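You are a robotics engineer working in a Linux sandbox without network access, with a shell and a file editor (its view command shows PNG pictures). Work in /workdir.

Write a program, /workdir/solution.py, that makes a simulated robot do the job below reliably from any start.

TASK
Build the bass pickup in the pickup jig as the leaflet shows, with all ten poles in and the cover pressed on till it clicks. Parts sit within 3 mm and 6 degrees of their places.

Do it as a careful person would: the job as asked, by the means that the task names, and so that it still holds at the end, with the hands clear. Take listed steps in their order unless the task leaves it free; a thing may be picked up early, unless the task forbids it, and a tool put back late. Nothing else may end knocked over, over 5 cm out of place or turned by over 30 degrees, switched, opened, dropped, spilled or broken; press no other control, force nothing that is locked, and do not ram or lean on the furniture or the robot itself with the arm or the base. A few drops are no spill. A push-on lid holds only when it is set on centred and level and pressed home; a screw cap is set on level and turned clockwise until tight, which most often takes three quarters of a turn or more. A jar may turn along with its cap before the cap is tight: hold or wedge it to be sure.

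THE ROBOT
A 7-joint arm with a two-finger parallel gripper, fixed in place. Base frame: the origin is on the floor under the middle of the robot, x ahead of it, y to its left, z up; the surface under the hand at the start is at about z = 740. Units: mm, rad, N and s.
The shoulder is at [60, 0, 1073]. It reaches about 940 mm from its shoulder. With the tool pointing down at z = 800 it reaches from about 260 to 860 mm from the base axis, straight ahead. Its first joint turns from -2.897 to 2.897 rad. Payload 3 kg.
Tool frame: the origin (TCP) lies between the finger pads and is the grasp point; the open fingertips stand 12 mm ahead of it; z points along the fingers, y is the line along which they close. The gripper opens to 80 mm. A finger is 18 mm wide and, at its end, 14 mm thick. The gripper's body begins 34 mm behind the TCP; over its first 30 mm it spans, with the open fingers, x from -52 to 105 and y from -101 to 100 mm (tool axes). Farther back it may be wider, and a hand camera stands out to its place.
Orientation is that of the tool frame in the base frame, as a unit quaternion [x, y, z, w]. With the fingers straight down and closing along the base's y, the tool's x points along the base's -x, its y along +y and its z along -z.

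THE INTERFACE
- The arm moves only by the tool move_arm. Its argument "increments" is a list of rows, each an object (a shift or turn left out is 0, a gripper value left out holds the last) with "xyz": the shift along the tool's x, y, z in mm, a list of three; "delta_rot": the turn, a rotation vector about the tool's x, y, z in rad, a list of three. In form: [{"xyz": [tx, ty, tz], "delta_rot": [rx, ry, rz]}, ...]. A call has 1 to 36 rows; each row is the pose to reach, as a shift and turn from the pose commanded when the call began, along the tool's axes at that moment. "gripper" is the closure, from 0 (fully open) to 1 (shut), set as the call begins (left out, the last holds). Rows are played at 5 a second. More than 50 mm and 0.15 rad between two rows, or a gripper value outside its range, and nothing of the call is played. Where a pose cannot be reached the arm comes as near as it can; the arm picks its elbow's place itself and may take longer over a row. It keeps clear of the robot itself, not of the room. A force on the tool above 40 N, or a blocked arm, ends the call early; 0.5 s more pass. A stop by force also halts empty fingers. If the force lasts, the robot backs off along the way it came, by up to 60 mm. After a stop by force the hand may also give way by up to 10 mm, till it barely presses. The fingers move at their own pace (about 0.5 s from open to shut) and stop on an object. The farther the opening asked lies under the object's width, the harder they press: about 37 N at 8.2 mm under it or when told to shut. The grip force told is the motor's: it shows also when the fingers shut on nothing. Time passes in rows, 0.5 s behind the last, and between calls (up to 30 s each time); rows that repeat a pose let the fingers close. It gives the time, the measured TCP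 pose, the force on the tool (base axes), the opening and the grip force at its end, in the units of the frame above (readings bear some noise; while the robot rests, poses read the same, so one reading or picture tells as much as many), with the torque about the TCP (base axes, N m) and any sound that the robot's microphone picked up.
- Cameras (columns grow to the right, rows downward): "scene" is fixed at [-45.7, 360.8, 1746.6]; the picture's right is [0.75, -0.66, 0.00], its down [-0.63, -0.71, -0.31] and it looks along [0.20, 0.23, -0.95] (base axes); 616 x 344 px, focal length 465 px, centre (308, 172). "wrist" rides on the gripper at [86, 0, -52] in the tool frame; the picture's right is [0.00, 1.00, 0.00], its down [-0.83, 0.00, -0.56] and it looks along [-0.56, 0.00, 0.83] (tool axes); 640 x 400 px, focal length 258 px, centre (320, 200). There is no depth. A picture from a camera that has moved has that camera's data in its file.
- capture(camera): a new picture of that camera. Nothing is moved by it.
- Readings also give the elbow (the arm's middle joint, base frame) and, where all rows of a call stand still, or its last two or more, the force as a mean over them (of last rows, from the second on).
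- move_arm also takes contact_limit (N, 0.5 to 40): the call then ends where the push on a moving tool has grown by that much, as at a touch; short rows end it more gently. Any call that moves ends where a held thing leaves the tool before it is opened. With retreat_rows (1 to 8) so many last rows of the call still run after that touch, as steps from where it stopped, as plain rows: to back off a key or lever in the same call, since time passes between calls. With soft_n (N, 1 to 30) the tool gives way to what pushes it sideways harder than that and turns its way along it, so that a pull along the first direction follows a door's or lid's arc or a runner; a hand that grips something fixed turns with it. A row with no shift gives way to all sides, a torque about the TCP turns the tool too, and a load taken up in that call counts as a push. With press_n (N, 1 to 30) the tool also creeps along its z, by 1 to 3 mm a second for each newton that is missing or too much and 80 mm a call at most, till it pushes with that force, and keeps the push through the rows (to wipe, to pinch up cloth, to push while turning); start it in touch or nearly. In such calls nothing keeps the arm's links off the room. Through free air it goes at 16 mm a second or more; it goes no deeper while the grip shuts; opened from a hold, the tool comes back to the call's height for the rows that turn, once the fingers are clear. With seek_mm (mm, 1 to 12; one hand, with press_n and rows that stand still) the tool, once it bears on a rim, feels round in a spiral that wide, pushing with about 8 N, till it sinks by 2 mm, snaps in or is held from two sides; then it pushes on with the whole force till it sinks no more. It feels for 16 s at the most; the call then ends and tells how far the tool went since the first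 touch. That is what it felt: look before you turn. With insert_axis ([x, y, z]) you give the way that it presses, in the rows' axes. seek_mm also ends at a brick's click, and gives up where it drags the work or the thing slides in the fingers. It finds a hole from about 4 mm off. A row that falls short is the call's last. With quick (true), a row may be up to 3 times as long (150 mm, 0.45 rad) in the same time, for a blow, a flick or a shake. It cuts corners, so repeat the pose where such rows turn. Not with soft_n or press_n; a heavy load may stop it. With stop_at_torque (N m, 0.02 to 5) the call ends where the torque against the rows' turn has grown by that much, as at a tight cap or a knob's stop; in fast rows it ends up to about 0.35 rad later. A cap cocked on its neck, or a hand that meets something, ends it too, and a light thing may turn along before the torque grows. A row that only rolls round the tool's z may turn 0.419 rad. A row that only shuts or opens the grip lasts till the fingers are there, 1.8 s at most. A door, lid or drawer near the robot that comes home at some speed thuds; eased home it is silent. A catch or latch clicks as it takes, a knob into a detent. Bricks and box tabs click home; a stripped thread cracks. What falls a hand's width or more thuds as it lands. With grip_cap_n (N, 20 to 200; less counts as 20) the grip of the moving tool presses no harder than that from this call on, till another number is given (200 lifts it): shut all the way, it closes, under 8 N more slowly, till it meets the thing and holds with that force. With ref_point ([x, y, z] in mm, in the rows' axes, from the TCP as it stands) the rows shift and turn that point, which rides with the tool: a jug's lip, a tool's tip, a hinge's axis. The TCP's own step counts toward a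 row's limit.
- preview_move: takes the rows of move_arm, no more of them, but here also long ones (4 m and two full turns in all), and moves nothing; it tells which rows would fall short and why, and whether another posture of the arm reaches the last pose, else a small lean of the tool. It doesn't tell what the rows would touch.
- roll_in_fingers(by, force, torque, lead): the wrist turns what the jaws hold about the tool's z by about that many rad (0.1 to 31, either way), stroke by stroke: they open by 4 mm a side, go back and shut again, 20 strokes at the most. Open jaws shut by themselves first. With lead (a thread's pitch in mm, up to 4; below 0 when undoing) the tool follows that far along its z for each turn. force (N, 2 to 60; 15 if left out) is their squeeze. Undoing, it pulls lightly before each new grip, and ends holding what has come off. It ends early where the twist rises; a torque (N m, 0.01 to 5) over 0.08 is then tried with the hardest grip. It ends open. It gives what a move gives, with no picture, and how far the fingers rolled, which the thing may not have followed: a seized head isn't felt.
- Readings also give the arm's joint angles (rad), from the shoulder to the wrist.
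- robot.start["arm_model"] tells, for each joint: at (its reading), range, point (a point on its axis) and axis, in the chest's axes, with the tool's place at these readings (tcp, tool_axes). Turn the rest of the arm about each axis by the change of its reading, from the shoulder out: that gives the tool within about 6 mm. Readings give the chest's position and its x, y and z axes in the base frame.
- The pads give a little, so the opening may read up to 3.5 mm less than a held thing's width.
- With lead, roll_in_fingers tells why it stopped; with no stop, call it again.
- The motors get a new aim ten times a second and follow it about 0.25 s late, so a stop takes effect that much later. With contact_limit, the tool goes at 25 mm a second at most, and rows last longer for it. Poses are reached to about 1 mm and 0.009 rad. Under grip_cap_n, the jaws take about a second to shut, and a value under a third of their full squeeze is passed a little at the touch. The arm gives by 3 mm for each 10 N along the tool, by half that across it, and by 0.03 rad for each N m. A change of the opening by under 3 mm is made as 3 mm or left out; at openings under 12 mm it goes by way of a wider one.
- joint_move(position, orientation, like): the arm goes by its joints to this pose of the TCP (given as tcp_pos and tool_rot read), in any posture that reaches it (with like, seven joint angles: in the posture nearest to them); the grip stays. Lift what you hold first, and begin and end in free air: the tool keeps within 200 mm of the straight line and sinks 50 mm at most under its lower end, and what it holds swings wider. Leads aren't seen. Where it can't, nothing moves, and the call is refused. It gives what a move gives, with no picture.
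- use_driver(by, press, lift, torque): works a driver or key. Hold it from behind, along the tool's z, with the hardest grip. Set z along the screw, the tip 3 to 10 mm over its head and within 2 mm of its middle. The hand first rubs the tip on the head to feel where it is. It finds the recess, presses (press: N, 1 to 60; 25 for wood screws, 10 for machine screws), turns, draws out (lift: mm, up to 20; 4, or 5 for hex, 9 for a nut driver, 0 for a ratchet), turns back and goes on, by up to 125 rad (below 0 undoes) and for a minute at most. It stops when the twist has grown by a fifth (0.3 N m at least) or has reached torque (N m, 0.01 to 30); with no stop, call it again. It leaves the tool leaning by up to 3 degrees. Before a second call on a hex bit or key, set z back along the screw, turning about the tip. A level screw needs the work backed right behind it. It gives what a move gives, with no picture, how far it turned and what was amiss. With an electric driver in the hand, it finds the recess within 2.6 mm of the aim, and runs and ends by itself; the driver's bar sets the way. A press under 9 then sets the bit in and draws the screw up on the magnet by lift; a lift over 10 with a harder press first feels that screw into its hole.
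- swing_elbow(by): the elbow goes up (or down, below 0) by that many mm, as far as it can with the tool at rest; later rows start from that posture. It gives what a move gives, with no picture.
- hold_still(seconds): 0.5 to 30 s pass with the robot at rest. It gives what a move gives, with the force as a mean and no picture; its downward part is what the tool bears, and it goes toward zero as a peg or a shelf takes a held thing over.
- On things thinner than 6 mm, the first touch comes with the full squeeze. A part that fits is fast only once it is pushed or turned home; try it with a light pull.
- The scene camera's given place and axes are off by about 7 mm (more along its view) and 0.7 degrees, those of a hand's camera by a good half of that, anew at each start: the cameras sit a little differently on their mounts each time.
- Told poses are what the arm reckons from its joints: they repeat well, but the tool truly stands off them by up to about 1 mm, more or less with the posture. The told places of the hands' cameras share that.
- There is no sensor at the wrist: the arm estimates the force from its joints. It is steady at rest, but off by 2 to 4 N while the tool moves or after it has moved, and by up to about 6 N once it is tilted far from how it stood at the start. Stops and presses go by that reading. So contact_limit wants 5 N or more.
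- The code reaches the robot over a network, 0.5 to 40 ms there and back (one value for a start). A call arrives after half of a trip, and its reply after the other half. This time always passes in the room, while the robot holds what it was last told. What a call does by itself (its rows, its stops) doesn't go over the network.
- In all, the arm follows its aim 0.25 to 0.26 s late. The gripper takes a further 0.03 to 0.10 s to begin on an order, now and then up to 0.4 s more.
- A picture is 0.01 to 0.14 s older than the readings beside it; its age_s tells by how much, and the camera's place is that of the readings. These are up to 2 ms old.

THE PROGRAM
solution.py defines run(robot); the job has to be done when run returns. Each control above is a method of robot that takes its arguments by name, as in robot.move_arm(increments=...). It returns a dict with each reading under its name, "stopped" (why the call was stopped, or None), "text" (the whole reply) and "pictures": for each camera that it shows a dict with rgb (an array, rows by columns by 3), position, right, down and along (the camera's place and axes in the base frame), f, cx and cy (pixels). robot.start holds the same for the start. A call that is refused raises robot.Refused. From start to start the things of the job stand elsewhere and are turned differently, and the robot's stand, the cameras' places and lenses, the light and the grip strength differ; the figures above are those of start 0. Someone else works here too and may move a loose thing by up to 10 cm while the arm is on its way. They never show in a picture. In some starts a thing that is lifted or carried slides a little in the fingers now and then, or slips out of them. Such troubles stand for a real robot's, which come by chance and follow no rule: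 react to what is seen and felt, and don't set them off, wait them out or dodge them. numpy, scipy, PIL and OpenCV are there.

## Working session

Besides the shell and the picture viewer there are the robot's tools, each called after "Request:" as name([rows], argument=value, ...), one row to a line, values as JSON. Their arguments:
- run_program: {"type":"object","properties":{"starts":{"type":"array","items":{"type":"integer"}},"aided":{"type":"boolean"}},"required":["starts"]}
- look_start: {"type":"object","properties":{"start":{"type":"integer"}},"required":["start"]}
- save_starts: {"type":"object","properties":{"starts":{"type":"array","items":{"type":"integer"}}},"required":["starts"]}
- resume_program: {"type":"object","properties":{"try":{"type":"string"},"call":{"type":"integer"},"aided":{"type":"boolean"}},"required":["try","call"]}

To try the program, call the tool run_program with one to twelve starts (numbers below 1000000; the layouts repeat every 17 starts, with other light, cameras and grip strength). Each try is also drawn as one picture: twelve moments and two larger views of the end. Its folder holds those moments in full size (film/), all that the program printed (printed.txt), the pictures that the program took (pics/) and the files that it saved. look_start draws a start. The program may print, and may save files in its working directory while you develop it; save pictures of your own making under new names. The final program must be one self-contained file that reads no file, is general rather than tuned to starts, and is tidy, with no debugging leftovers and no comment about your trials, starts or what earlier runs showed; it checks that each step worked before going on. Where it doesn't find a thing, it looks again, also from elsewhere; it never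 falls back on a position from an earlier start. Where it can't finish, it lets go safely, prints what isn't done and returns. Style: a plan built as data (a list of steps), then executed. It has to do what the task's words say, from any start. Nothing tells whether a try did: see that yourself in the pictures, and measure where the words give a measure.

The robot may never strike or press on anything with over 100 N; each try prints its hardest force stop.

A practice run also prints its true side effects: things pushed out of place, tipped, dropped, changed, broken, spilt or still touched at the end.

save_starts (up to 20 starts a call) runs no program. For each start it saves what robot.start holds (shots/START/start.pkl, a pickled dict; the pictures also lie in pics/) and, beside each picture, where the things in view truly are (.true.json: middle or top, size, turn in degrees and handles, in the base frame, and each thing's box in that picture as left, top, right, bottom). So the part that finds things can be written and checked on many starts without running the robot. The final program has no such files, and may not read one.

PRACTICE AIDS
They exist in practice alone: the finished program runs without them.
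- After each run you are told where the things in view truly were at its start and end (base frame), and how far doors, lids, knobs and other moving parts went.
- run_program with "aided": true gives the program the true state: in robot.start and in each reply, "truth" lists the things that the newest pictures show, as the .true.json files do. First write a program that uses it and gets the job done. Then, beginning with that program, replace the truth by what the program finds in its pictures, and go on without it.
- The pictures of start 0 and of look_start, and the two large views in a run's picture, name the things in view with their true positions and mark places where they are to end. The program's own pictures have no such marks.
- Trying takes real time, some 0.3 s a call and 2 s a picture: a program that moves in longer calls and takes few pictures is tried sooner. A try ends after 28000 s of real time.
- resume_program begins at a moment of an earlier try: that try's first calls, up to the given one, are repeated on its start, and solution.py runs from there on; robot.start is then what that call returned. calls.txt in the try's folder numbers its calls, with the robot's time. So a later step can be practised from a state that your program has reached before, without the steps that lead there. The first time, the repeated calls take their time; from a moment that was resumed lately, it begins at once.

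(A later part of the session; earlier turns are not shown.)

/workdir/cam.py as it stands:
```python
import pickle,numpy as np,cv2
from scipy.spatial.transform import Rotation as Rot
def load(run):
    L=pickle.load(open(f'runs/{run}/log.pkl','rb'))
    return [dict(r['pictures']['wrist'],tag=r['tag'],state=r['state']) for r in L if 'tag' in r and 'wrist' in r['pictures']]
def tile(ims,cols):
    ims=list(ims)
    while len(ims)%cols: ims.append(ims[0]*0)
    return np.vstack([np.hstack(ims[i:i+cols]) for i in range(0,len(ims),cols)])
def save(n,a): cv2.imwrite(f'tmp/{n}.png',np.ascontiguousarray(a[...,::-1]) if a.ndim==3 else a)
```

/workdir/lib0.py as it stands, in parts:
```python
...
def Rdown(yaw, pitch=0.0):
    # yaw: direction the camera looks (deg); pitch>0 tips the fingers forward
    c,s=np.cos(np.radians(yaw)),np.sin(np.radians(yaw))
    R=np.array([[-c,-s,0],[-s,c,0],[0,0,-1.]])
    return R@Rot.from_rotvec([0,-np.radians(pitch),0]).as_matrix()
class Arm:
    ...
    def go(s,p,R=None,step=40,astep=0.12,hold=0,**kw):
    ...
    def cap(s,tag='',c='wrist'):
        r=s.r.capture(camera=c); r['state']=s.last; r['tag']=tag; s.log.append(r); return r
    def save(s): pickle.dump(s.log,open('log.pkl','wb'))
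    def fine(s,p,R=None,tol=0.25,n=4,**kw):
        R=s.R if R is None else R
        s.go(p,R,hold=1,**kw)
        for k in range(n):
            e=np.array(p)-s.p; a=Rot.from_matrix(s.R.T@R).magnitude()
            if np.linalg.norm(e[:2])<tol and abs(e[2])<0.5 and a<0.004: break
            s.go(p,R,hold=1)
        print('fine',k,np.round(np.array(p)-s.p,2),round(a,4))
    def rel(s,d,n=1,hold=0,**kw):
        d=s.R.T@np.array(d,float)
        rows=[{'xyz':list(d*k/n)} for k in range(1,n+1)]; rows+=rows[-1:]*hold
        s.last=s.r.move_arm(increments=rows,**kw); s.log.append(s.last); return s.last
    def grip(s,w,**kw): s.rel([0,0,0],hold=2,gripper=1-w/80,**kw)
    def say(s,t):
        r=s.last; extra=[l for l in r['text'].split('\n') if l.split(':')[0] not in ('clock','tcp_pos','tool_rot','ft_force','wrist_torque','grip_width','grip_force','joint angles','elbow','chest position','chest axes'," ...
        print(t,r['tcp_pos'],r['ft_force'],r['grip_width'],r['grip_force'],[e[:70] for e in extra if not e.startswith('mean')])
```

View /workdir/tmp/a.png

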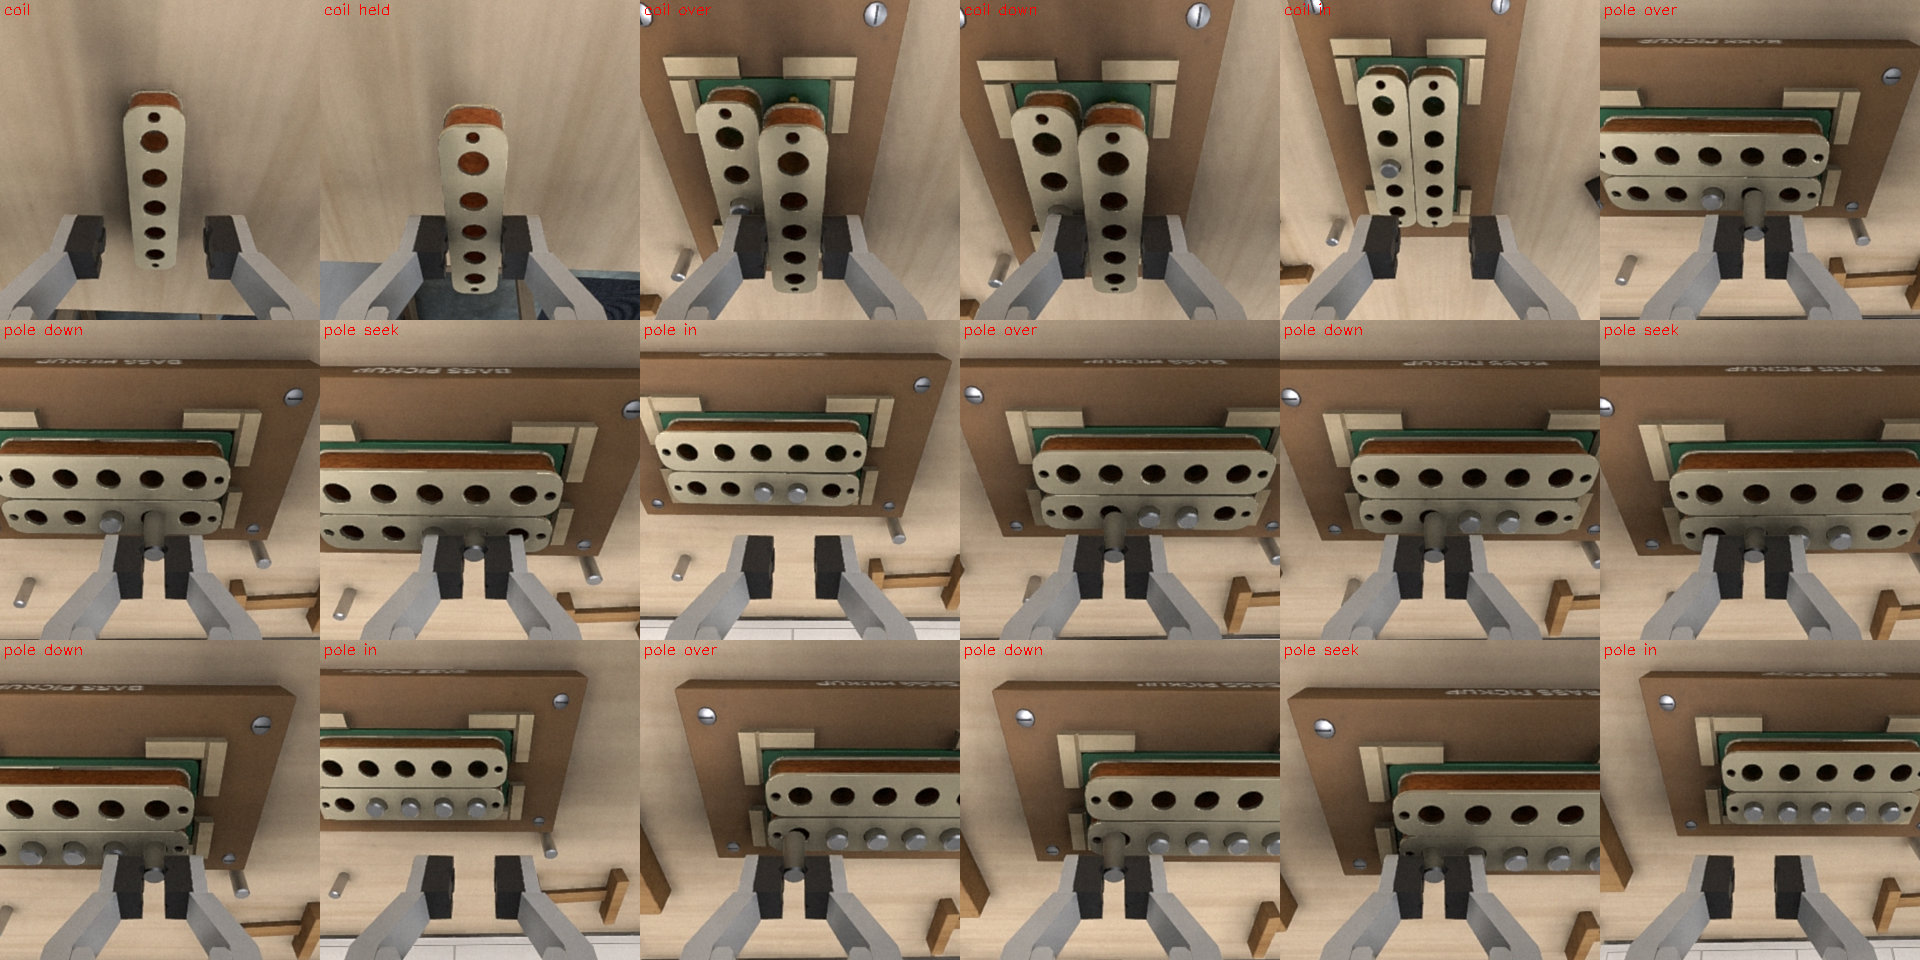

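```bash
cd /workdir; cat lib0.py > solution.py; cat >> solution.py <<'E'
def run(robot):
    a=Arm(robot)
    a.last=robot.move_arm(increments=[{'xyz':[0,0,-10]}])
    a.go([430.9,-20.2,830],Rdown(38.5),gripper=1-66/80); a.fine([430.9,-20.2,785],Rdown(38.5)); a.cap('cover')
    a.go([430.9,-20.2,760],Rdown(38.5)); a.grip(0,grip_cap_n=200); a.say('cover grip')
    a.rel([0,0,50],2); a.cap('held')
    a.go([604.0,-49.3,815],Rdown(90)); a.fine([604.0,-49.3,803],Rdown(90)); a.cap('over')
    a.rel([0,0,-26],13,contact_limit=6); a.say('down'); a.cap('down')
    for k in range(10):
        a.rel([0,0,-1.5],1,hold=2); a.say('push'); print(a.last['text'].split('mean force')[1][:30], [k for k in a.last if 'sound' in k or 'hear' in k])
        if a.last['ft_force'][2]>30: break
    a.cap('pressed')
    a.grip(66); a.rel([0,0,40]); a.cap('on')
    a.go([604,-49,815],Rdown(0)); a.cap('on')
    a.save()
E
tail -3 runs/006_start3/calls.txt
```

```text
220 248.9 s move_arm
221 249.7 s move_arm
222 249.7 s capture
```

Request:
resume_program(try="runs/006_start3", call=221)

```text
start 3: the program ran to its end; ended at 288 s after 37 calls; force stops 0; side effects: none; picture: runs/007_start3/film.png
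truly, at the start (base frame, mm): green baseplate middle [751.0, 71.0, 758.0], turned -84.0 degrees; wound bass coil middle [691.0, 232.0, 747.0], turned 93.0 degrees; wound bass coil middle [494.0, 89.0, 747.0], turned -165.0 degrees; pole piece middle [655.0, -349.0, 750.0], turned -29.0 degrees; pole piece middle [795.0, -247.0, 750.0], turned 40.0 degrees; pole piece middle [724.0, -132.0, 750.0], turned 22.0 degrees; pole piece middle [511.0, -242.0, 750.0], turned 107.0 degrees; pole piece middle [529.0, -310.0, 750.0], turned 91.0 degrees; pole piece middle [474.0, -185.0, 750.0], turned -28.0 degrees; pole piece middle [471.0, -130.0, 750.0], turned -121.0 degrees; pole piece middle [733.0, -234.0, 750.0], turned 97.0 degrees; pole piece middle [483.0, -273.0, 750.0], turned -92.0 degrees; pole piece middle [673.0, 36.0, 750.0], turned 39.0 degrees; black bass cover middle [431.0, -20.0, 749.0], turned 38.0 degrees; drilled pole block middle [630.0, -230.0, 749.0], turned -90.0 degrees; baseplate rest middle [751.0, 71.0, 747.0], turned -84.0 degrees
truly, at the end (base frame, mm): green baseplate middle [606.0, -49.0, 760.0], turned -90.0 degrees; wound bass coil middle [595.0, -50.0, 766.0], turned 90.0 degrees; wound bass coil middle [617.0, -50.0, 766.0], turned 90.0 degrees; pole piece middle [655.0, -349.0, 750.0], turned -29.0 degrees; pole piece middle [795.0, -247.0, 750.0], turned 40.0 degrees; pole piece middle [724.0, -132.0, 750.0], turned 22.0 degrees; pole piece middle [617.0, -67.0, 769.0], turned 106.0 degrees; pole piece middle [617.0, -85.0, 769.0], turned 91.0 degrees; pole piece middle [617.0, -50.0, 769.0], turned -15.0 degrees; pole piece middle [617.0, -32.0, 769.0], turned -118.0 degrees; pole piece middle [733.0, -234.0, 750.0],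 turned 97.0 degrees; pole piece middle [617.0, -14.0, 769.0], turned -93.0 degrees; black bass cover middle [605.0, -49.0, 769.0], turned 90.0 degrees; drilled pole block middle [630.0, -230.0, 749.0], turned -90.0 degrees; baseplate rest middle [751.0, 71.0, 747.0], turned -84.0 degrees; bass pickup leaflet middle [923.0, -37.0, 873.0], turned -88.0 degrees
fine 3 [-0.2  0.7  0. ] 0.006
cover grip [430.8, -19.4, 760.1] [-2.1, 0.4, 2.0] 48.9 38.0 []
fine 3 [-0.8 -0.3  0.6] 0.0081
down [605.4, -49.1, 785.2] [-1.0, 1.7, 0.4] 48.9 37.7 ['stopped in row 12: the force on the tool changed by as much as was ask']
push [604.9, -48.6, 785.0] [-0.7, 2.0, 4.5] 48.9 37.5 []
: [-0.6, 1.88, 4.46]
wrist_tor []
push [605.4, -48.8, 784.9] [-0.8, 2.1, 7.1] 48.9 37.8 []
: [-0.86, 2.09, 7.12]
wrist_to []
push [605.5, -49.2, 784.8] [-1.7, 2.5, 9.5] 48.9 37.6 []
: [-1.78, 3.08, 9.6]
wrist_tor []
push [605.5, -49.4, 784.7] [-2.6, 2.5, 13.7] 48.9 37.9 []
: [-2.81, 2.43, 13.73]
wrist_t []
push [606.3, -49.1, 784.5] [-3.6, 0.8, 15.7] 48.9 37.9 []
: [-3.85, 0.8, 15.77]
wrist_to []
push [606.7, -49.3, 784.5] [-3.6, 1.9, 17.6] 48.9 37.7 []
: [-3.89, 1.99, 17.74]
wrist_t []
push [606.8, -49.4, 784.4] [-4.3, 1.2, 21.7] 48.9 37.5 []
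: [-4.28, 1.23, 21.66]
wrist_t []
push [606.9, -49.4, 784.3] [-5.5, 1.4, 24.2] 48.9 37.6 []
: [-5.59, 1.29, 24.22]
wrist_t []
push [606.9, -49.4, 784.2] [-7.5, 1.4, 28.8] 48.9 37.8 []
: [-7.62, 1.43, 28.83]
wrist_t []
push [606.9, -49.4, 784.1] [-8.6, 1.5, 31.2] 48.9 38.3 []
: [-8.69, 1.52, 31.24]
wrist_t []
```

```bash
cd /workdir; python3 - <<'E'
from cam import *
P=load('007_start3')
ims=[]
for p in P:
    a=p['rgb'][20:400,130:510].copy(); cv2.putText(a,p['tag'],(3,14),0,0.5,(255,0,0),1); ims.append(a)
save('a',tile(ims,4))
E
cat lib0.py > solution.py; cat >> solution.py <<'E'
def run(robot):
    a=Arm(robot)
    a.last=robot.move_arm(increments=[{'xyz':[0,0,-1]}])
    a.go([605.0,-49.3,815],Rdown(90),gripper=1-64/80); a.go([605.0,-49.3,782],Rdown(90)); a.grip(0); a.say('grip')
    for k in range(12):
        a.rel([0,0,-1.5],1,hold=2); a.say('push')
        if a.last['ft_force'][2]>33: break
    print(a.last.keys())
    a.rel([0,0,10],2); a.say('back')
    a.grip(66); a.rel([0,0,40]); a.cap('on')
    a.go([604,-49,815],Rdown(0)); a.cap('on')
    a.save()
E
```

```text
(no output)
```

View /workdir/tmp/a.png

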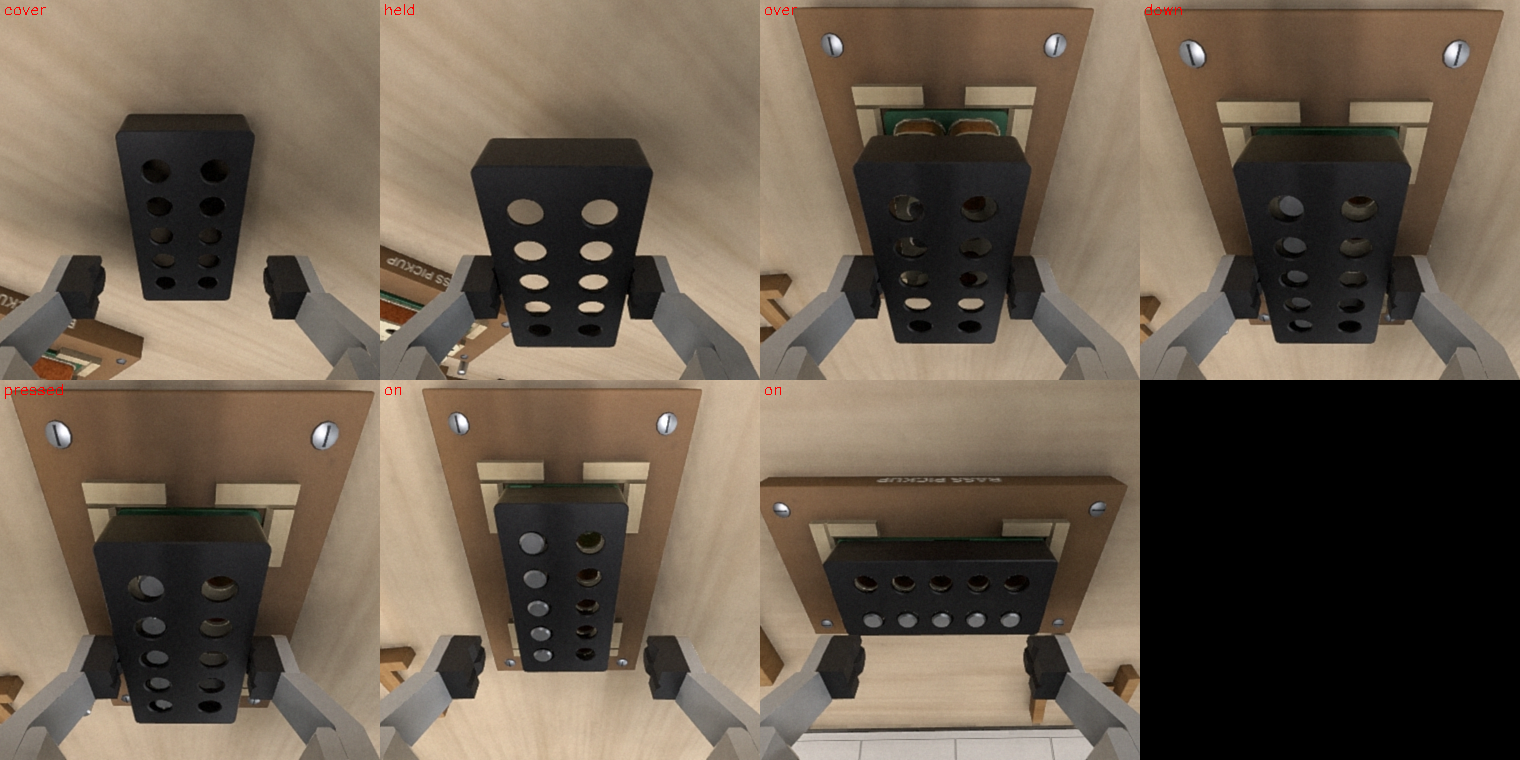

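Request:
resume_program(try="runs/007_start3", call=257)

```text
start 3: the program ran to its end; ended at 314 s after 22 calls; force stops 1, the hardest at 44 N; side effects: none; picture: runs/008_start3/film.png
truly, at the start (base frame, mm): green baseplate middle [751.0, 71.0, 758.0], turned -84.0 degrees; wound bass coil middle [691.0, 232.0, 747.0], turned 93.0 degrees; wound bass coil middle [494.0, 89.0, 747.0], turned -165.0 degrees; pole piece middle [655.0, -349.0, 750.0], turned -29.0 degrees; pole piece middle [795.0, -247.0, 750.0], turned 40.0 degrees; pole piece middle [724.0, -132.0, 750.0], turned 22.0 degrees; pole piece middle [511.0, -242.0, 750.0], turned 107.0 degrees; pole piece middle [529.0, -310.0, 750.0], turned 91.0 degrees; pole piece middle [474.0, -185.0, 750.0], turned -28.0 degrees; pole piece middle [471.0, -130.0, 750.0], turned -121.0 degrees; pole piece middle [733.0, -234.0, 750.0], turned 97.0 degrees; pole piece middle [483.0, -273.0, 750.0], turned -92.0 degrees; pole piece middle [673.0, 36.0, 750.0], turned 39.0 degrees; black bass cover middle [431.0, -20.0, 749.0], turned 38.0 degrees; drilled pole block middle [630.0, -230.0, 749.0], turned -90.0 degrees; baseplate rest middle [751.0, 71.0, 747.0], turned -84.0 degrees
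truly, at the end (base frame, mm): green baseplate middle [605.0, -50.0, 760.0], turned -90.0 degrees; wound bass coil middle [594.0, -50.0, 766.0], turned 90.0 degrees; wound bass coil middle [617.0, -51.0, 766.0], turned 90.0 degrees; pole piece middle [655.0, -349.0, 750.0], turned -29.0 degrees; pole piece middle [795.0, -247.0, 750.0], turned 40.0 degrees; pole piece middle [724.0, -132.0, 750.0], turned 22.0 degrees; pole piece middle [617.0, -68.0, 769.0], turned 106.0 degrees; pole piece middle [617.0, -86.0, 769.0], turned 91.0 degrees; pole piece middle [617.0, -50.0, 769.0], turned -15.0 degrees; pole piece middle [617.0, -33.0, 769.0], turned -119.0 degrees; pole piece middle [733.0, -234.0, 750.0], turned 97.0 degrees; pole piece middle [616.0, -15.0, 769.0], turned -96.0 degrees; black bass cover middle [605.0, -50.0, 768.0], turned 90.0 degrees; drilled pole block middle [630.0, -230.0, 749.0], turned -90.0 degrees; baseplate rest middle [751.0, 71.0, 747.0], turned -84.0 degrees; bass pickup leaflet middle [923.0, -37.0, 873.0], turned -88.0 degrees
grip [604.8, -49.4, 781.5] [-1.2, 0.9, 1.3] 48.9 37.9 []
push [604.9, -49.4, 781.3] [-1.7, 1.0, 3.4] 48.9 38.0 []
push [605.4, -49.5, 781.4] [-2.8, 1.1, 8.1] 48.9 37.9 []
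push [605.5, -49.3, 781.3] [-2.5, 0.6, 10.0] 48.9 38.0 []
push [605.5, -49.4, 781.3] [-2.0, 1.4, 11.9] 48.9 37.7 []
push [605.6, -49.6, 781.2] [-3.7, 1.7, 16.4] 48.9 38.6 []
push [605.8, -49.5, 781.1] [-5.1, 1.8, 18.9] 48.9 38.4 []
push [605.1, -49.4, 780.0] [-7.5, 2.2, 22.0] 48.9 37.9 ['heard: snap']
push [605.2, -49.4, 780.0] [-10.5, 1.6, 24.7] 48.9 37.8 []
push [605.2, -49.4, 779.9] [-10.0, 0.6, 28.7] 48.9 38.2 []
push [605.2, -49.4, 779.9] [-11.0, 0.6, 31.0] 48.9 38.1 []
push [605.2, -49.9, 780.1] [-4.1, 0.7, 5.4] 48.9 37.7 ['stops so far: 1, the hardest at 44 N', 'stopped in row 3: the force on the tool passed its limit at 44 N (the ']
push [605.2, -49.8, 780.1] [-4.7, -1.1, 8.0] 48.9 37.7 ['stops so far: 1, the hardest at 44 N']
dict_keys(['stopped', 'text', 'clock', 'tcp_pos', 'tool_rot', 'ft_force', 'mean force', 'wrist_torque', 'grip_width', 'grip_force', 'joint angles', 'elbow', "joints allow a turn about the tool's z of", 'chest position', 'chest axes', 'stops so far', 'pictures'])
back [605.8, -49.8, 786.5] [0.5, 1.8, -2.5] 48.9 38.1 ['stops so far: 1, the hardest at 44 N']
```

```bash
cd /workdir; mkdir -p src; cat > src/1_geometry.py <<'E'
"""Builds the bass pickup in its jig: baseplate, two coils, ten poles, cover.

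The wrist camera is calibrated on the jig and on the fingertips. Parts are found by matching
their colours from above and measured by fitting their outlines to the pictures' edges.
Lengths are in mm, angles in degrees, poses are 4 x 4 matrices in the base frame.
"""
from collections import namedtuple
from itertools import product

import cv2
import numpy as np
from scipy.spatial.transform import Rotation

# ---------------------------------------------------------------------------- geometry

inv = np.linalg.inv


def shift(x=0.0, y=0.0, z=0.0):
    pose = np.eye(4)
    pose[:3, 3] = x, y, z
    return pose


def turn(axis, degrees):
    pose = np.eye(4)
    i, j = {"x": (1, 2), "y": (2, 0), "z": (0, 1)}[axis]
    cos, sin = np.cos(np.radians(degrees)), np.sin(np.radians(degrees))
    pose[i, i], pose[i, j], pose[j, i], pose[j, j] = cos, -sin, sin, cos
    return pose


def nudge(change):
    """The pose of three shifts and a rotation vector in degrees."""
    pose = shift(*change[:3])
    pose[:3, :3] = cv2.Rodrigues(np.radians(np.asarray(change[3:6], float)))[0]
    return pose


def apply(pose, points):
    return np.asarray(points, float) @ pose[:3, :3].T + pose[:3, 3]


def hand_pose(position, yaw, pitch=0.0, roll=0.0):
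    """Fingers down, the camera looking towards yaw; a positive pitch lowers the camera."""
    return shift(*position) @ turn("z", yaw) @ turn("y", 180 - pitch) @ turn("x", roll)


def heading(vector):
    return np.degrees(np.arctan2(vector[1], vector[0]))


def wrap(degrees):
    return (degrees + 180) % 360 - 180


def tilt(pose):
    return np.degrees(np.arccos(np.clip(pose[2, 2], -1, 1)))


def gap(a, b):
    """The level distance between two poses."""
    return np.linalg.norm(a[:2, 3] - b[:2, 3])


def circle(x, y, z, radius, corners=16):
    angle = np.arange(corners) * 2 * np.pi / corners
    return np.c_[x + radius * np.cos(angle), y + radius * np.sin(angle), np.full(corners, z)]


def rectangle(half_x, half_y, z, rounding=0.0):
    angle = np.radians([0, 30, 60, 90] if rounding else [0])
    arc = np.c_[half_x - rounding + rounding * np.cos(angle), half_y - rounding + rounding * np.sin(angle)]
    ring = np.vstack([arc, arc[::-1] * [-1, 1], -arc, arc[::-1] * [1, -1]])
    return np.c_[ring, np.full(len(ring), z)]


def prism(ring, z):
    return np.vstack([ring, np.c_[ring[:, :2], np.full(len(ring), z)]])


def box(xs, ys, zs):
    return np.array(list(product(xs, ys, zs)), float)


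E
cat > src/2_shapes.py <<'E'
# ---------------------------------------------------------------------------- the things

# An outline is a closed line on a thing or, if solid, the silhouette of a convex body. Its
# contrast weighs red, green and blue such that the inside is higher; None takes any edge.
Outline = namedtuple("Outline", "points solid contrast")
# A shape's origin is the middle of its underside (a pole's: its centre), x along its length.
# Its paint is what it looks like from above, in colours relative to the bench.
Shape = namedtuple("Shape", "name half height body outlines paint")

LIGHT, DARK, GREEN = (0.58, 0.58, 0.58), (-0.58, -0.58, -0.58), (-1.3, 0.9, -0.1)
POLE_RADIUS, POLE_LENGTH = 4.75, 20.0
HOLES = [17.5 * i for i in range(-2, 3)]
ROW = 11.25
CORNERS = list(product((-1, 1), repeat=2))


def make_jig():
    top = rectangle(85, 50, 16)
    screws = [circle(74 * i, 39 * j, 16.5, 3.7, 12) for i, j in CORNERS]
    stop = np.array([(60.6, 33.6, 21), (29.8, 33.6, 21), (29.8, 27.6, 21), (29.8, 25.6, 19), (52.6, 25.6, 19),
                     (52.6, 7.8, 19), (54.6, 7.8, 21), (60.6, 7.8, 21)])
    stops = [stop * [i, j, 1] for i, j in CORNERS]
    outlines = [Outline(top, False, None)] + [Outline(line, False, LIGHT) for line in stops]
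    paint = [(top, (0.62, 0.5, 0.42))] + [(line, (1, 1.03, 1)) for line in stops]
    paint += [(line, (0.75, 0.85, 1.05)) for line in screws]
    return Shape("jig", (85, 50), 16, prism(top, 0), outlines, paint)


def make_block():
    top = rectangle(85, 45, 18, 3)
    holes = [circle(32 * i, 24 * j, 18, 5.2) for i in range(-2, 3) for j in (-1, 1)]
    outlines = [Outline(top, False, None)] + [Outline(line, False, DARK) for line in holes]
    paint = [(top, (0.8, 0.65, 0.47))] + [(line, (0.3, 0.22, 0.18)) for line in holes]
    return Shape("pole block", (85, 45), 18, prism(top, 0), outlines, paint)


def make_plate():
    top = rectangle(51.8, 24.8, 3, 3)
    body = prism(top, 0)
    return Shape("baseplate", (52, 25), 3, body, [Outline(body, True, GREEN)], [(top, (0.27, 0.58, 0.46))])


def make_coil():
    top = rectangle(49, 10.9, 15, 8)
    holes = [circle(x, 0, 15, 4.85) for x in HOLES] + [circle(x, 0, 15, 1.85, 8) for x in (-45, 45)]
    outlines = [Outline(line, False, DARK) for line in holes] + [Outline(top, False, LIGHT)]
    paint = [(top, (1.08, 1.16, 1.16))] + [(line, (0.3, 0.2, 0.17)) for line in holes]
    return Shape("coil", (49, 11), 15, prism(top, 0), outlines, paint)


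def make_cover():
    top = rectangle(51.8, 24.8, 17, 3)
    body = prism(top, 0)
    return Shape("cover", (52, 25), 17, body, [Outline(body, True, DARK)], [(top, (0.24, 0.27, 0.34))])


def make_pole():
    end = circle(0, 0, POLE_LENGTH / 2 - 0.3, POLE_RADIUS, 24)
    body = prism(end, -end[0, 2])
    return Shape("pole", (POLE_RADIUS, POLE_RADIUS), POLE_LENGTH, body, [Outline(body, True, None)], [])


JIG, BLOCK, PLATE, COIL, COVER, POLE = make_jig(), make_block(), make_plate(), make_coil(), make_cover(), make_pole()

TIP = 12.3
PAD = box((-8.7, 8.7), (0, 8), (-4.7, 10.5))
FINGER = [box((-9, 9), (0, 14), (-6, 11.5)),
          np.vstack([box((-9, 9), (6, 14), (-4,)), box((-12, 12), (13, 26), (-22, -40))])]
NOMINAL_EYE = shift(86.4, 0, -52.6) @ turn("y", -34.215) @ turn("z", 90)


def on_both_fingers(points, opening):
    return [(points + [0, opening / 2, 0]) * [1, side, 1] for side in (-1, 1)]


E
cat > src/3_vision.py <<'E'
# ---------------------------------------------------------------------------- seeing

def camera_pose(data):
    pose = shift(*data["position"])
    pose[:3, :3] = Rotation.from_matrix(np.array([data["right"], data["down"], data["along"]]).T).as_matrix()
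    return pose


def tones(rgb):
    """Lightness, redness and yellowness on a log scale: other light only adds a constant."""
    mix = np.array([[1 / 3, 3, 0], [1 / 3, -3, 3], [1 / 3, 0, -3]], np.float32)
    return np.log(np.asarray(rgb, np.float32) + 10) @ mix


class Picture:
    """A picture and where it was taken from; a wrist picture also knows the tool's pose."""

    def __init__(self, data, tcp=None, opening=None, eye=NOMINAL_EYE):
        self.rgb = cv2.GaussianBlur(data["rgb"].astype(np.float32), (0, 0), 0.6)
        self.focal, self.centre = data["f"], np.array([data["cx"], data["cy"]]) - 0.5
        self.size = np.array(self.rgb.shape[1::-1])
        self.tool, self.eye, self.opening, self.fingers = camera_pose(data), np.eye(4), opening, []
        if tcp is not None:
            self.tool, self.eye = self.tool @ inv(NOMINAL_EYE), eye
            self.tool[:3, 3] = tcp
            self.fingers = [apply(self.tool, part) for piece in FINGER for part in on_both_fingers(piece, opening)]

    @property
    def camera(self):
        return self.tool @ self.eye

    def pixels(self, in_camera):
        return in_camera[..., :2] / np.maximum(in_camera[..., 2:], 1) * self.focal + self.centre

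    def project(self, points):
        return self.pixels(apply(inv(self.camera), points))

    def open_view(self, bodies=()):
        """A mask of the pixels that are neither at the border nor hidden by fingers or these bodies."""
        mask = np.zeros(self.rgb.shape[:2], np.uint8)
        mask[1:-1, 1:-1] = 1
        for body in bodies:
            corners = np.clip(self.project(body), -4000, 4000).round().astype(np.int32)
            cv2.fillConvexPoly(mask, cv2.convexHull(corners), 0)
        return cv2.erode(mask, np.ones((5, 5), np.uint8))

    def sample(self, image, pixels):
        pixels = np.clip(pixels, -9, 9000).astype(np.float32)
        return cv2.remap(image, pixels[..., 0], pixels[..., 1], cv2.INTER_LINEAR)


class Grid:
    """A level rectangle of cells about a pose, on which pictures are laid out as seen from above."""

    def __init__(self, pose, half_x, half_y, cell):
        self.pose, self.cell = pose, cell
        self.xs, self.ys = np.arange(-half_x, half_x + 0.1, cell), np.arange(-half_y, half_y + 0.1, cell)

    def points(self, z):
        x, y = np.meshgrid(self.xs, self.ys)
        return apply(self.pose, np.dstack([x, y, np.full(x.shape, z)]))

    def at(self, column, row):
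        return self.pose @ shift(self.xs[0] + column * self.cell, self.ys[0] + row * self.cell)

    def lay(self, picture, z, bodies=()):
        """The picture's tones at height z over the grid, and how well it shows each cell."""
        points = self.points(z)
        pixels = picture.project(points)
        shown = picture.sample(picture.open_view(picture.fingers + list(bodies)), pixels)
        ray = picture.camera[:3, 3] - points
        distance = np.linalg.norm(ray, axis=2)
        detail = ray[..., 2] / distance * (picture.focal / distance) ** 2
        return tones(picture.sample(picture.rgb, pixels)), (shown * detail).astype(np.float32)

    def mosaic(self, pictures, z):
        layers = [self.lay(picture, z) for picture in pictures]
        total = sum(weight ** 2 for _, weight in layers)
        image = sum(layer * weight[..., None] ** 2 for layer, weight in layers) / (total[..., None] + 1e-12)
        if (total > 0).any():
            image[total == 0] = np.median(image[total > 0], axis=0)
        return image


def match(shape, pictures, grid, count=1, z=0.0):
    """The likeliest places on the grid for a shape lying at height z, as (score, pose)."""
    image = grid.mosaic(pictures, z + shape.height)
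    half = np.ceil((np.array(shape.half) + 8) / grid.cell).astype(int)
    fine = np.ones((*(8 * half[::-1] + 4), 3), np.float32)
    for line, colour in shape.paint:
        cv2.fillPoly(fine, [((line[:, :2] / grid.cell + half + 0.5) * 4 - 0.5).round().astype(np.int32)], colour)
    template = cv2.resize(tones(fine * 170), tuple(2 * half + 1), interpolation=cv2.INTER_AREA)
    rows, columns = image.shape[:2]
    side = int(np.hypot(rows, columns))
    best, best_yaw = np.full((rows, columns), -1, np.float32), np.zeros((rows, columns))
    grain = np.random.default_rng(0).normal(0, 0.08, (side, side, 3)).astype(np.float32)
    for yaw in range(0, 180, 4):
        warp = cv2.getRotationMatrix2D((columns / 2, rows / 2), yaw, 1)
        warp[:, 2] += (side - columns) / 2, (side - rows) / 2
        turned = cv2.warpAffine(image, warp, (side, side), borderMode=cv2.BORDER_REPLICATE) + grain
        score = cv2.matchTemplate(turned, template, cv2.TM_CCOEFF_NORMED)
        warp[:, 2] -= half
        score = cv2.warpAffine(score, warp, (columns, rows), flags=cv2.INTER_LINEAR | cv2.WARP_INVERSE_MAP)
        best_yaw[score > best] = yaw
        best = np.maximum(best, score)
    found = []
    for _ in range(count):
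        row, column = np.unravel_index(best.argmax(), best.shape)
        found.append((float(best[row, column]), grid.at(column, row) @ shift(z=z) @ turn("z", best_yaw[row, column])))
        cv2.circle(best, (int(column), int(row)), int(1.8 * shape.half[1] / grid.cell), -1, -1)
    return found


Edges = namedtuple("Edges", "points pixels normals found shown")


def trace(picture, outlines, to_camera, view, radius):
    """Looks across each outline, up to radius pixels to both sides, for the edge that it makes."""
    points, normals, contrasts = [], [], []
    for outline in outlines:
        line = outline.points
        pixels = picture.pixels(apply(to_camera, line))
        if outline.solid:
            hull = cv2.convexHull(pixels.astype(np.float32), returnPoints=False)[:, 0]
            line, pixels = line[hull], pixels[hull]
        step = np.roll(pixels, -1, axis=0) - pixels
        length = np.linalg.norm(step, axis=1) + 1e-9
        ends = np.cumsum(length)
        count = int(np.clip(ends[-1] / 2.5, 8, 200))
        along = (np.arange(count) + 0.5) * ends[-1] / count
        side = np.searchsorted(ends, along)
        rest = ((ends[side] - along) / length[side])[:, None]
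        outward = np.sign(cv2.contourArea(pixels.astype(np.float32), True)) * np.array([1, -1])
        points.append(rest * line[side] + (1 - rest) * line[(side + 1) % len(line)])
        normals.append((step / length[:, None])[side, ::-1] * outward)
        contrasts.append(np.tile(outline.contrast or (0, 0, 0), (count, 1)))
    points, normals, contrasts = np.vstack(points), np.vstack(normals), np.vstack(contrasts)
    pixels = picture.pixels(apply(to_camera, points))
    offsets = np.arange(-radius - 1.5, radius + 1.51, 0.5)
    across = pixels[:, None] + offsets[:, None] * normals[:, None]
    tangents = (normals[:, ::-1] * [1, -1])[:, None]
    colours = sum(picture.sample(picture.rgb, across + k * tangents) for k in (-1, 0, 1)) / 3
    steps, offsets = colours[:, :-4] - colours[:, 4:], offsets[2:-2]
    any_edge = np.linalg.norm(steps + 2 * (steps - steps.mean(axis=2, keepdims=True)), axis=2)
    strength = np.where(contrasts.any(axis=1)[:, None], np.einsum("nkc,nc->nk", steps, contrasts), any_edge)
    before, here, after = strength[:, :-2], strength[:, 1:-1], strength[:, 2:]
    peaks = np.where((here >= before) & (here > after), here, 0) * np.exp(-0.7 * (offsets[1:-1] / radius) ** 2)
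    pick = np.arange(len(points)), peaks.argmax(axis=1)
    before, here, after = before[pick], here[pick], after[pick]
    offset = offsets[pick[1] + 1] + 0.25 * (before - after) / np.minimum(before - 2 * here + after, -1e-6)
    shown = picture.sample(view, pixels[None])[0] > 0
    found = shown & (peaks[pick] > 0) & (here > 5 + 0.05 * colours.mean(axis=(1, 2)))
    return Edges(points, pixels + np.where(found, offset, 0)[:, None] * normals, normals, found, shown)


def fit(sights, spread, radii):
    """Finds the changes, each within about its spread, that lay outlines on the pictures' edges.

    A sight is (picture, outlines, view mask, function from the changes to the outlines' pose in the
    camera). Gives the changes and, for each sight, the share and count of shown points that fit.
    """
    spread = np.array(spread, float)
    free = np.flatnonzero(spread)
    change = np.zeros(len(spread))

    def misses(x):
        return [((picture.pixels(apply(place(x), e.points)) - e.pixels) * e.normals).sum(axis=1)[e.found]
                for (picture, _, _, place), e in zip(sights, edges)]

    for radius in radii:
        edges = [trace(picture, outlines, place(change), view, radius) for picture, outlines, view, place in sights]
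        miss = np.concatenate(misses(change))
        slope = np.array([np.concatenate(misses(change + 1e-3 * np.eye(len(spread))[i])) - miss for i in free]).T * 1e3
        step = np.zeros(len(free))
        for scale in (radius, radius / 2, radius / 3, radius / 4, radius / 4):
            weight = 1 / (1 + ((miss + slope @ step) / scale) ** 2) ** 2 / (radius / 2) ** 2
            normal = slope.T @ (slope * weight[:, None]) + np.diag(spread[free] ** -2)
            step = -np.linalg.solve(normal, slope.T @ (weight * miss) + change[free] / spread[free] ** 2)
        change[free] += step
    counts = [(np.sum(np.abs(miss) < 1), e.shown.sum()) for miss, e in zip(misses(change), edges)]
    return change, [(good / max(shown, 1), shown) for good, shown in counts]


def measure(outlines, guess, pictures, spread, hidden=(), radii=(8, 5, 3, 2, 2)):
    """A thing's pose near a guess, and the share of its shown outline that bears it out."""
    sights = []
    for picture in pictures:
        start = inv(picture.camera) @ guess
        view = picture.open_view(picture.fingers + list(hidden))
        sights.append((picture, outlines, view, lambda x, start=start: start @ nudge(x)))
    change, quality = fit(sights, spread, radii)
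    shown = sum(count for _, count in quality)
    return guess @ nudge(change), sum(share * count for share, count in quality) / max(shown, 16)


E
cat > build.sh <<'E'
#!/bin/bash
# build.sh [extra files]: core.py = the program, solution.py = program + extras
cd /workdir; cat src/[0-9]_*.py > core.py; cat core.py "$@" > solution.py
E
chmod +x build.sh; ./build.sh; cat > t_scene.py <<'E'
from core import *
import pickle,json,time
np.set_printoptions(suppress=True,precision=1,linewidth=200)
for s in range(17):
    d=pickle.load(open(f'shots/{s}/start.pkl','rb')); p=Picture(d['pictures']['scene'])
    t=time.time()
    g=Grid(shift(350,250,740),600,700,3)
    f=match(JIG,[p],g,2); J=f[0][1]
    if (J[:2,1]@(J[:2,3]-[60,0]))<0: J=J@turn('z',180)
    T=json.load(open(f'shots/{s}/pics/000_scene.true.json'))['things']
    L=np.array([apply(inv(J),x['centre'])[:2] for x in T if 'pot' not in x['name']])
    B=[apply(inv(J),x['centre'])[:2] for x in T if 'block' in x['name']]
    print(s,[round(a,2) for a,_ in f],J[:2,3],round(heading(J[:,1])),'bearing',round(heading(J[:2,3]-[60,0])),'r',round(np.hypot(J[0,3]-60,J[1,3])),L.min(0),L.max(0),B,round(time.time()-t,1))
E
python3 t_scene.py
```

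```text
0 [0.76, 0.56] [ 80. 609.] 90 bearing 88 r 609 [-174. -113.] [290. 158.] [array([200.,  21.])] 1.7
1 [0.74, 0.56] [527. 375.] 46 bearing 39 r 599 [-209.8 -110.7] [192.5 210.5] [] 1.6
2 [0.55, 0.33] [ 626. -330.] -90 bearing -30 r 655 [-114. -370.] [233.  92.] [array([-4.,  0.])] 1.6
3 [0.48, 0.35] [ 620. -225.] -90 bearing -22 r 604 [-175. -457.] [189. 124.] [array([-10.,   5.])] 1.6
4 [0.68, 0.55] [149. 600.] 90 bearing 82 r 607 [-208. -133.] [287. 140.] [] 1.5
5 [0.78, 0.52] [ 59. 627.] 90 bearing 90 r 627 [-209.  -95.] [279. 157.] [array([178.,  42.])] 1.6
6 [0.49, 0.39] [734. 282.] -42 bearing 23 r 731 [-131.5 -379.6] [194.7  40.1] [] 1.6
7 [0.7, 0.54] [542. 402.] 46 bearing 40 r 628 [-207.5 -181. ] [275.2 122.3] [] 1.6
8 [0.74, 0.55] [605. -99.] 2 bearing -10 r 554 [-219.4 -157. ] [288.7 184.5] [] 1.7
9 [0.79, 0.57] [ 92. 603.] 90 bearing 87 r 604 [-298. -159.] [296. 147.] [] 1.6
10 [0.72, 0.54] [152. 612.] 90 bearing 81 r 619 [-213. -145.] [243. 121.] [] 1.6
11 [0.71, 0.53] [623. 300.] 2 bearing 28 r 638 [-239.5 -172.3] [269.2 135.6] [] 1.7
12 [0.7, 0.52] [500. 510.] 46 bearing 49 r 674 [-178.6 -148.2] [268.7 174.1] [] 1.7
13 [0.76, 0.56] [149. 612.] 90 bearing 82 r 618 [-202. -145.] [269. 154.] [array([181.,  18.])] 1.8
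14 [0.77, 0.55] [494. 420.] 46 bearing 44 r 604 [-168. -149.] [297.6 193.6] [] 1.8
15 [0.55, 0.46] [584. 381.] -46 bearing 36 r 648 [-146.2 -472.7] [226.7  78.2] [array([  2.4, -13.4])] 1.8
16 [0.76, 0.54] [197. 600.] 90 bearing 77 r 615 [-312. -151.] [251. 170.] [] 1.8
```

```bash
cd /workdir; cat > src/5_arm.py <<'E'
# ---------------------------------------------------------------------------- moving

class Trouble(Exception):
    """Something did not go as it should; the step is looked at afresh."""


SHOULDER = np.array([60.0, 0.0, 1073.0])


def bearing(position):
    return heading(np.asarray(position)[:2] - SHOULDER[:2])


def lean_and_yaw(pose):
    """A tool pose as the lean from upright (rotation vector) and the yaw, counted as the wrist winds."""
    axis = np.cross([0, 0, -1], pose[:3, 2])
    lean = axis / max(np.linalg.norm(axis), 1e-9) * np.degrees(np.arccos(np.clip(-pose[2, 2], -1, 1)))
    yaw = heading(-(nudge([0, 0, 0, *-lean]) @ pose)[:3, 0])
    middle = bearing(pose[:3, 3] - 200 * pose[:3, 2]) + 45
    return lean, middle + wrap(yaw - middle)


def strain(pose):
    """How near a tool pose is to the arm's limits: 0 is at ease, from 1 on it is out of reach."""
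    flange = pose[:3, 3] - 207 * pose[:3, 2] - SHOULDER
    outward = flange - (flange @ pose[:3, 2]) * pose[:3, 2]
    stretch = np.linalg.norm(flange - 88 * outward / np.linalg.norm(outward))
    wound = abs(lean_and_yaw(pose)[1] - bearing(flange + SHOULDER) - 45)
    return max(0.0, (stretch - 690) / 24, (260 - stretch) / 50, (wound - 135) / 20)


def path(start, end, stride, twist=7.5):
    """Poses on the straight way from start to end, at most stride mm and twist degrees apart."""
    (lean_a, yaw_a), (lean_b, yaw_b) = lean_and_yaw(start), lean_and_yaw(end)
    way = end[:3, 3] - start[:3, 3]
    angle = np.linalg.norm(lean_b - lean_a) + abs(yaw_b - yaw_a)
    count = int(max(np.linalg.norm(way) / stride, angle / twist)) + 1
    return [shift(*(start[:3, 3] + t * way)) @ nudge([0, 0, 0, *(lean_a + t * (lean_b - lean_a))])
            @ hand_pose((0, 0, 0), yaw_a + t * (yaw_b - yaw_a)) for t in np.arange(1, count + 1) / count]


class Arm:
    """Moves the tool to poses in the base frame and keeps track of the commanded pose."""

    def __init__(self, robot):
        self.robot, self.reading, self.holding, self.eye = robot, robot.start, False, NOMINAL_EYE
        self.aim = self.tool

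    @property
    def tool(self):
        pose = shift(*self.reading["tcp_pos"])
        pose[:3, :3] = Rotation.from_quat(self.reading["tool_rot"]).as_matrix()
        return pose

    @property
    def opening(self):
        return self.reading["grip_width"]

    def rows(self, poses):
        steps = [inv(self.aim) @ pose for pose in poses]
        return [{"xyz": step[:3, 3].tolist(), "delta_rot": Rotation.from_matrix(step[:3, :3]).as_rotvec().tolist()}
                for step in steps]

    def can_reach(self, *waypoints):
        poses = [pose for a, b in zip((self.aim, *waypoints), waypoints) for pose in path(a, b, 200, 60)]
        return "short" not in self.robot.preview_move(increments=self.rows(poses))["text"]

    def play(self, poses, **options):
        """Plays the poses as one call; tells whether it was stopped early."""
        self.reading = self.robot.move_arm(increments=self.rows(poses), **options)
        stopped = bool(self.reading["stopped"])
        if "now the measured one" in self.reading["text"]:
            self.aim = self.tool
        elif stopped or "out of reach" in self.reading["text"]:
            self.aim = min(poses, key=lambda pose: np.abs((pose - self.tool) * [300, 300, 300, 1]).sum()).copy()
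            self.aim[:3, 3] = self.tool[:3, 3]
        else:
            self.aim = poses[-1].copy()
        if self.holding and self.opening < 2:
            self.holding = False
            raise Trouble("the part slipped out of the fingers")
        return stopped

    def go(self, target, stride=40, opening=None):
        """Goes straight to a pose through free air and comes to rest there."""
        poses = path(self.aim, target, stride) + [target]
        options = {} if opening is None else {"gripper": 1 - opening / 80}
        for first in range(0, len(poses), 20):
            if self.play(poses[first:first + 20], **options):
                raise Trouble(f"the arm was stopped ({self.reading['stopped']})")
        miss = inv(self.aim) @ self.tool
        if np.linalg.norm(miss[:3, 3]) > 10:
            raise Trouble("the arm fell short of its aim")
        self.aim = self.aim @ nudge(np.r_[miss[:3, 3], Rotation.from_matrix(miss[:3, :3]).as_rotvec(True)] * 0.3)

    def look(self):
        data = self.robot.capture(camera="wrist")["pictures"]["wrist"]
        return Picture(data, self.reading["tcp_pos"], self.opening, self.eye)


def viewpoint(point, yaw, pitch, distance):
    """The tool pose from which the camera sees a point at that distance, just clear of the fingers."""
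    pose = hand_pose((0, 0, 0), yaw, pitch)
    return shift(*(point - apply(pose @ NOMINAL_EYE, [0, -0.1 * distance, distance]))) @ pose


E
cat > exp_collect.py <<'E'
import pickle
def run(robot):
    arm=Arm(robot); log=[]; truth={}
    def snap(tag):
        r=robot.capture(camera='wrist'); d=r['pictures']['wrist']
        log.append(dict(tag=tag,data=d,tcp=arm.reading['tcp_pos'],opening=arm.opening,truth=r['truth'],q=arm.reading['joint angles']))
        for t in r['truth']: truth[(t['name'],tuple(t['centre']))]=t
        return Picture(d,arm.reading['tcp_pos'],arm.opening)
    def look(tag,point,yaw,pitch,dist,opening=None):
        for dp in (0,5,10,15,20,25,30,35,40):
            T=viewpoint(np.array(point),yaw,pitch+dp,dist)
            if strain(T)<0.8: break
        arm.go(T,opening=opening); return snap(tag)
    scene=Picture(robot.start['pictures']['scene'])
    J=match(JIG,[scene],Grid(shift(350,250,740),600,700,3))[0][1]
    p=look('first',J[:3,3],bearing(J[:3,3]),-15,330)
    f=match(JIG,[p],Grid(J,330,330,2),2); J=f[0][1]
    if J[:2,1]@(J[:2,3]-[60,0])<0: J=J@turn('z',180)
    J,q=measure(JIG.outlines,J,[p],(10,10,5,1,1,5)); print([round(a,2) for a,_ in f],round(q,2))
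    J=shift(*J[:3,3])@turn('z',heading(J[:,0])); back=heading(J[:,1]); top=apply(J,[0,0,16])
    for yaw,pitch,dist,w in ((-75,0,165,80),(0,-25,165,10),(0,15,165,45),(90,0,165,80),(170,0,165,20),(90,-25,165,60)):
        look('cal',top,back+yaw,pitch,dist,w)
    for u,v in ((-220,-110),(0,-110),(220,-110),(220,110),(0,110),(-220,110)):
        pt=apply(J,[u,v,0]); look('survey',pt,back,-15,250,80)
    poles=[t for t in truth.values() if t['name']=='pole piece']
    poles.sort(key=lambda t:-t['tilt'])
    for t in poles[:3]:
        look('near',t['centre'],bearing(t['centre']),0,150,20)
    if abs(back)<1.5:
        for T in (arm.aim@shift(z=-10), hand_pose([900,0,760],0), hand_pose([500,0,800],-160)):
            r=robot.preview_move(increments=arm.rows([T])); print(r)
    print(len(poles))
    pickle.dump(dict(log=log,J=J,truth=list(truth.values())),open('data.pkl','wb'))
E
./build.sh exp_collect.py
```

```text
(no output)
```

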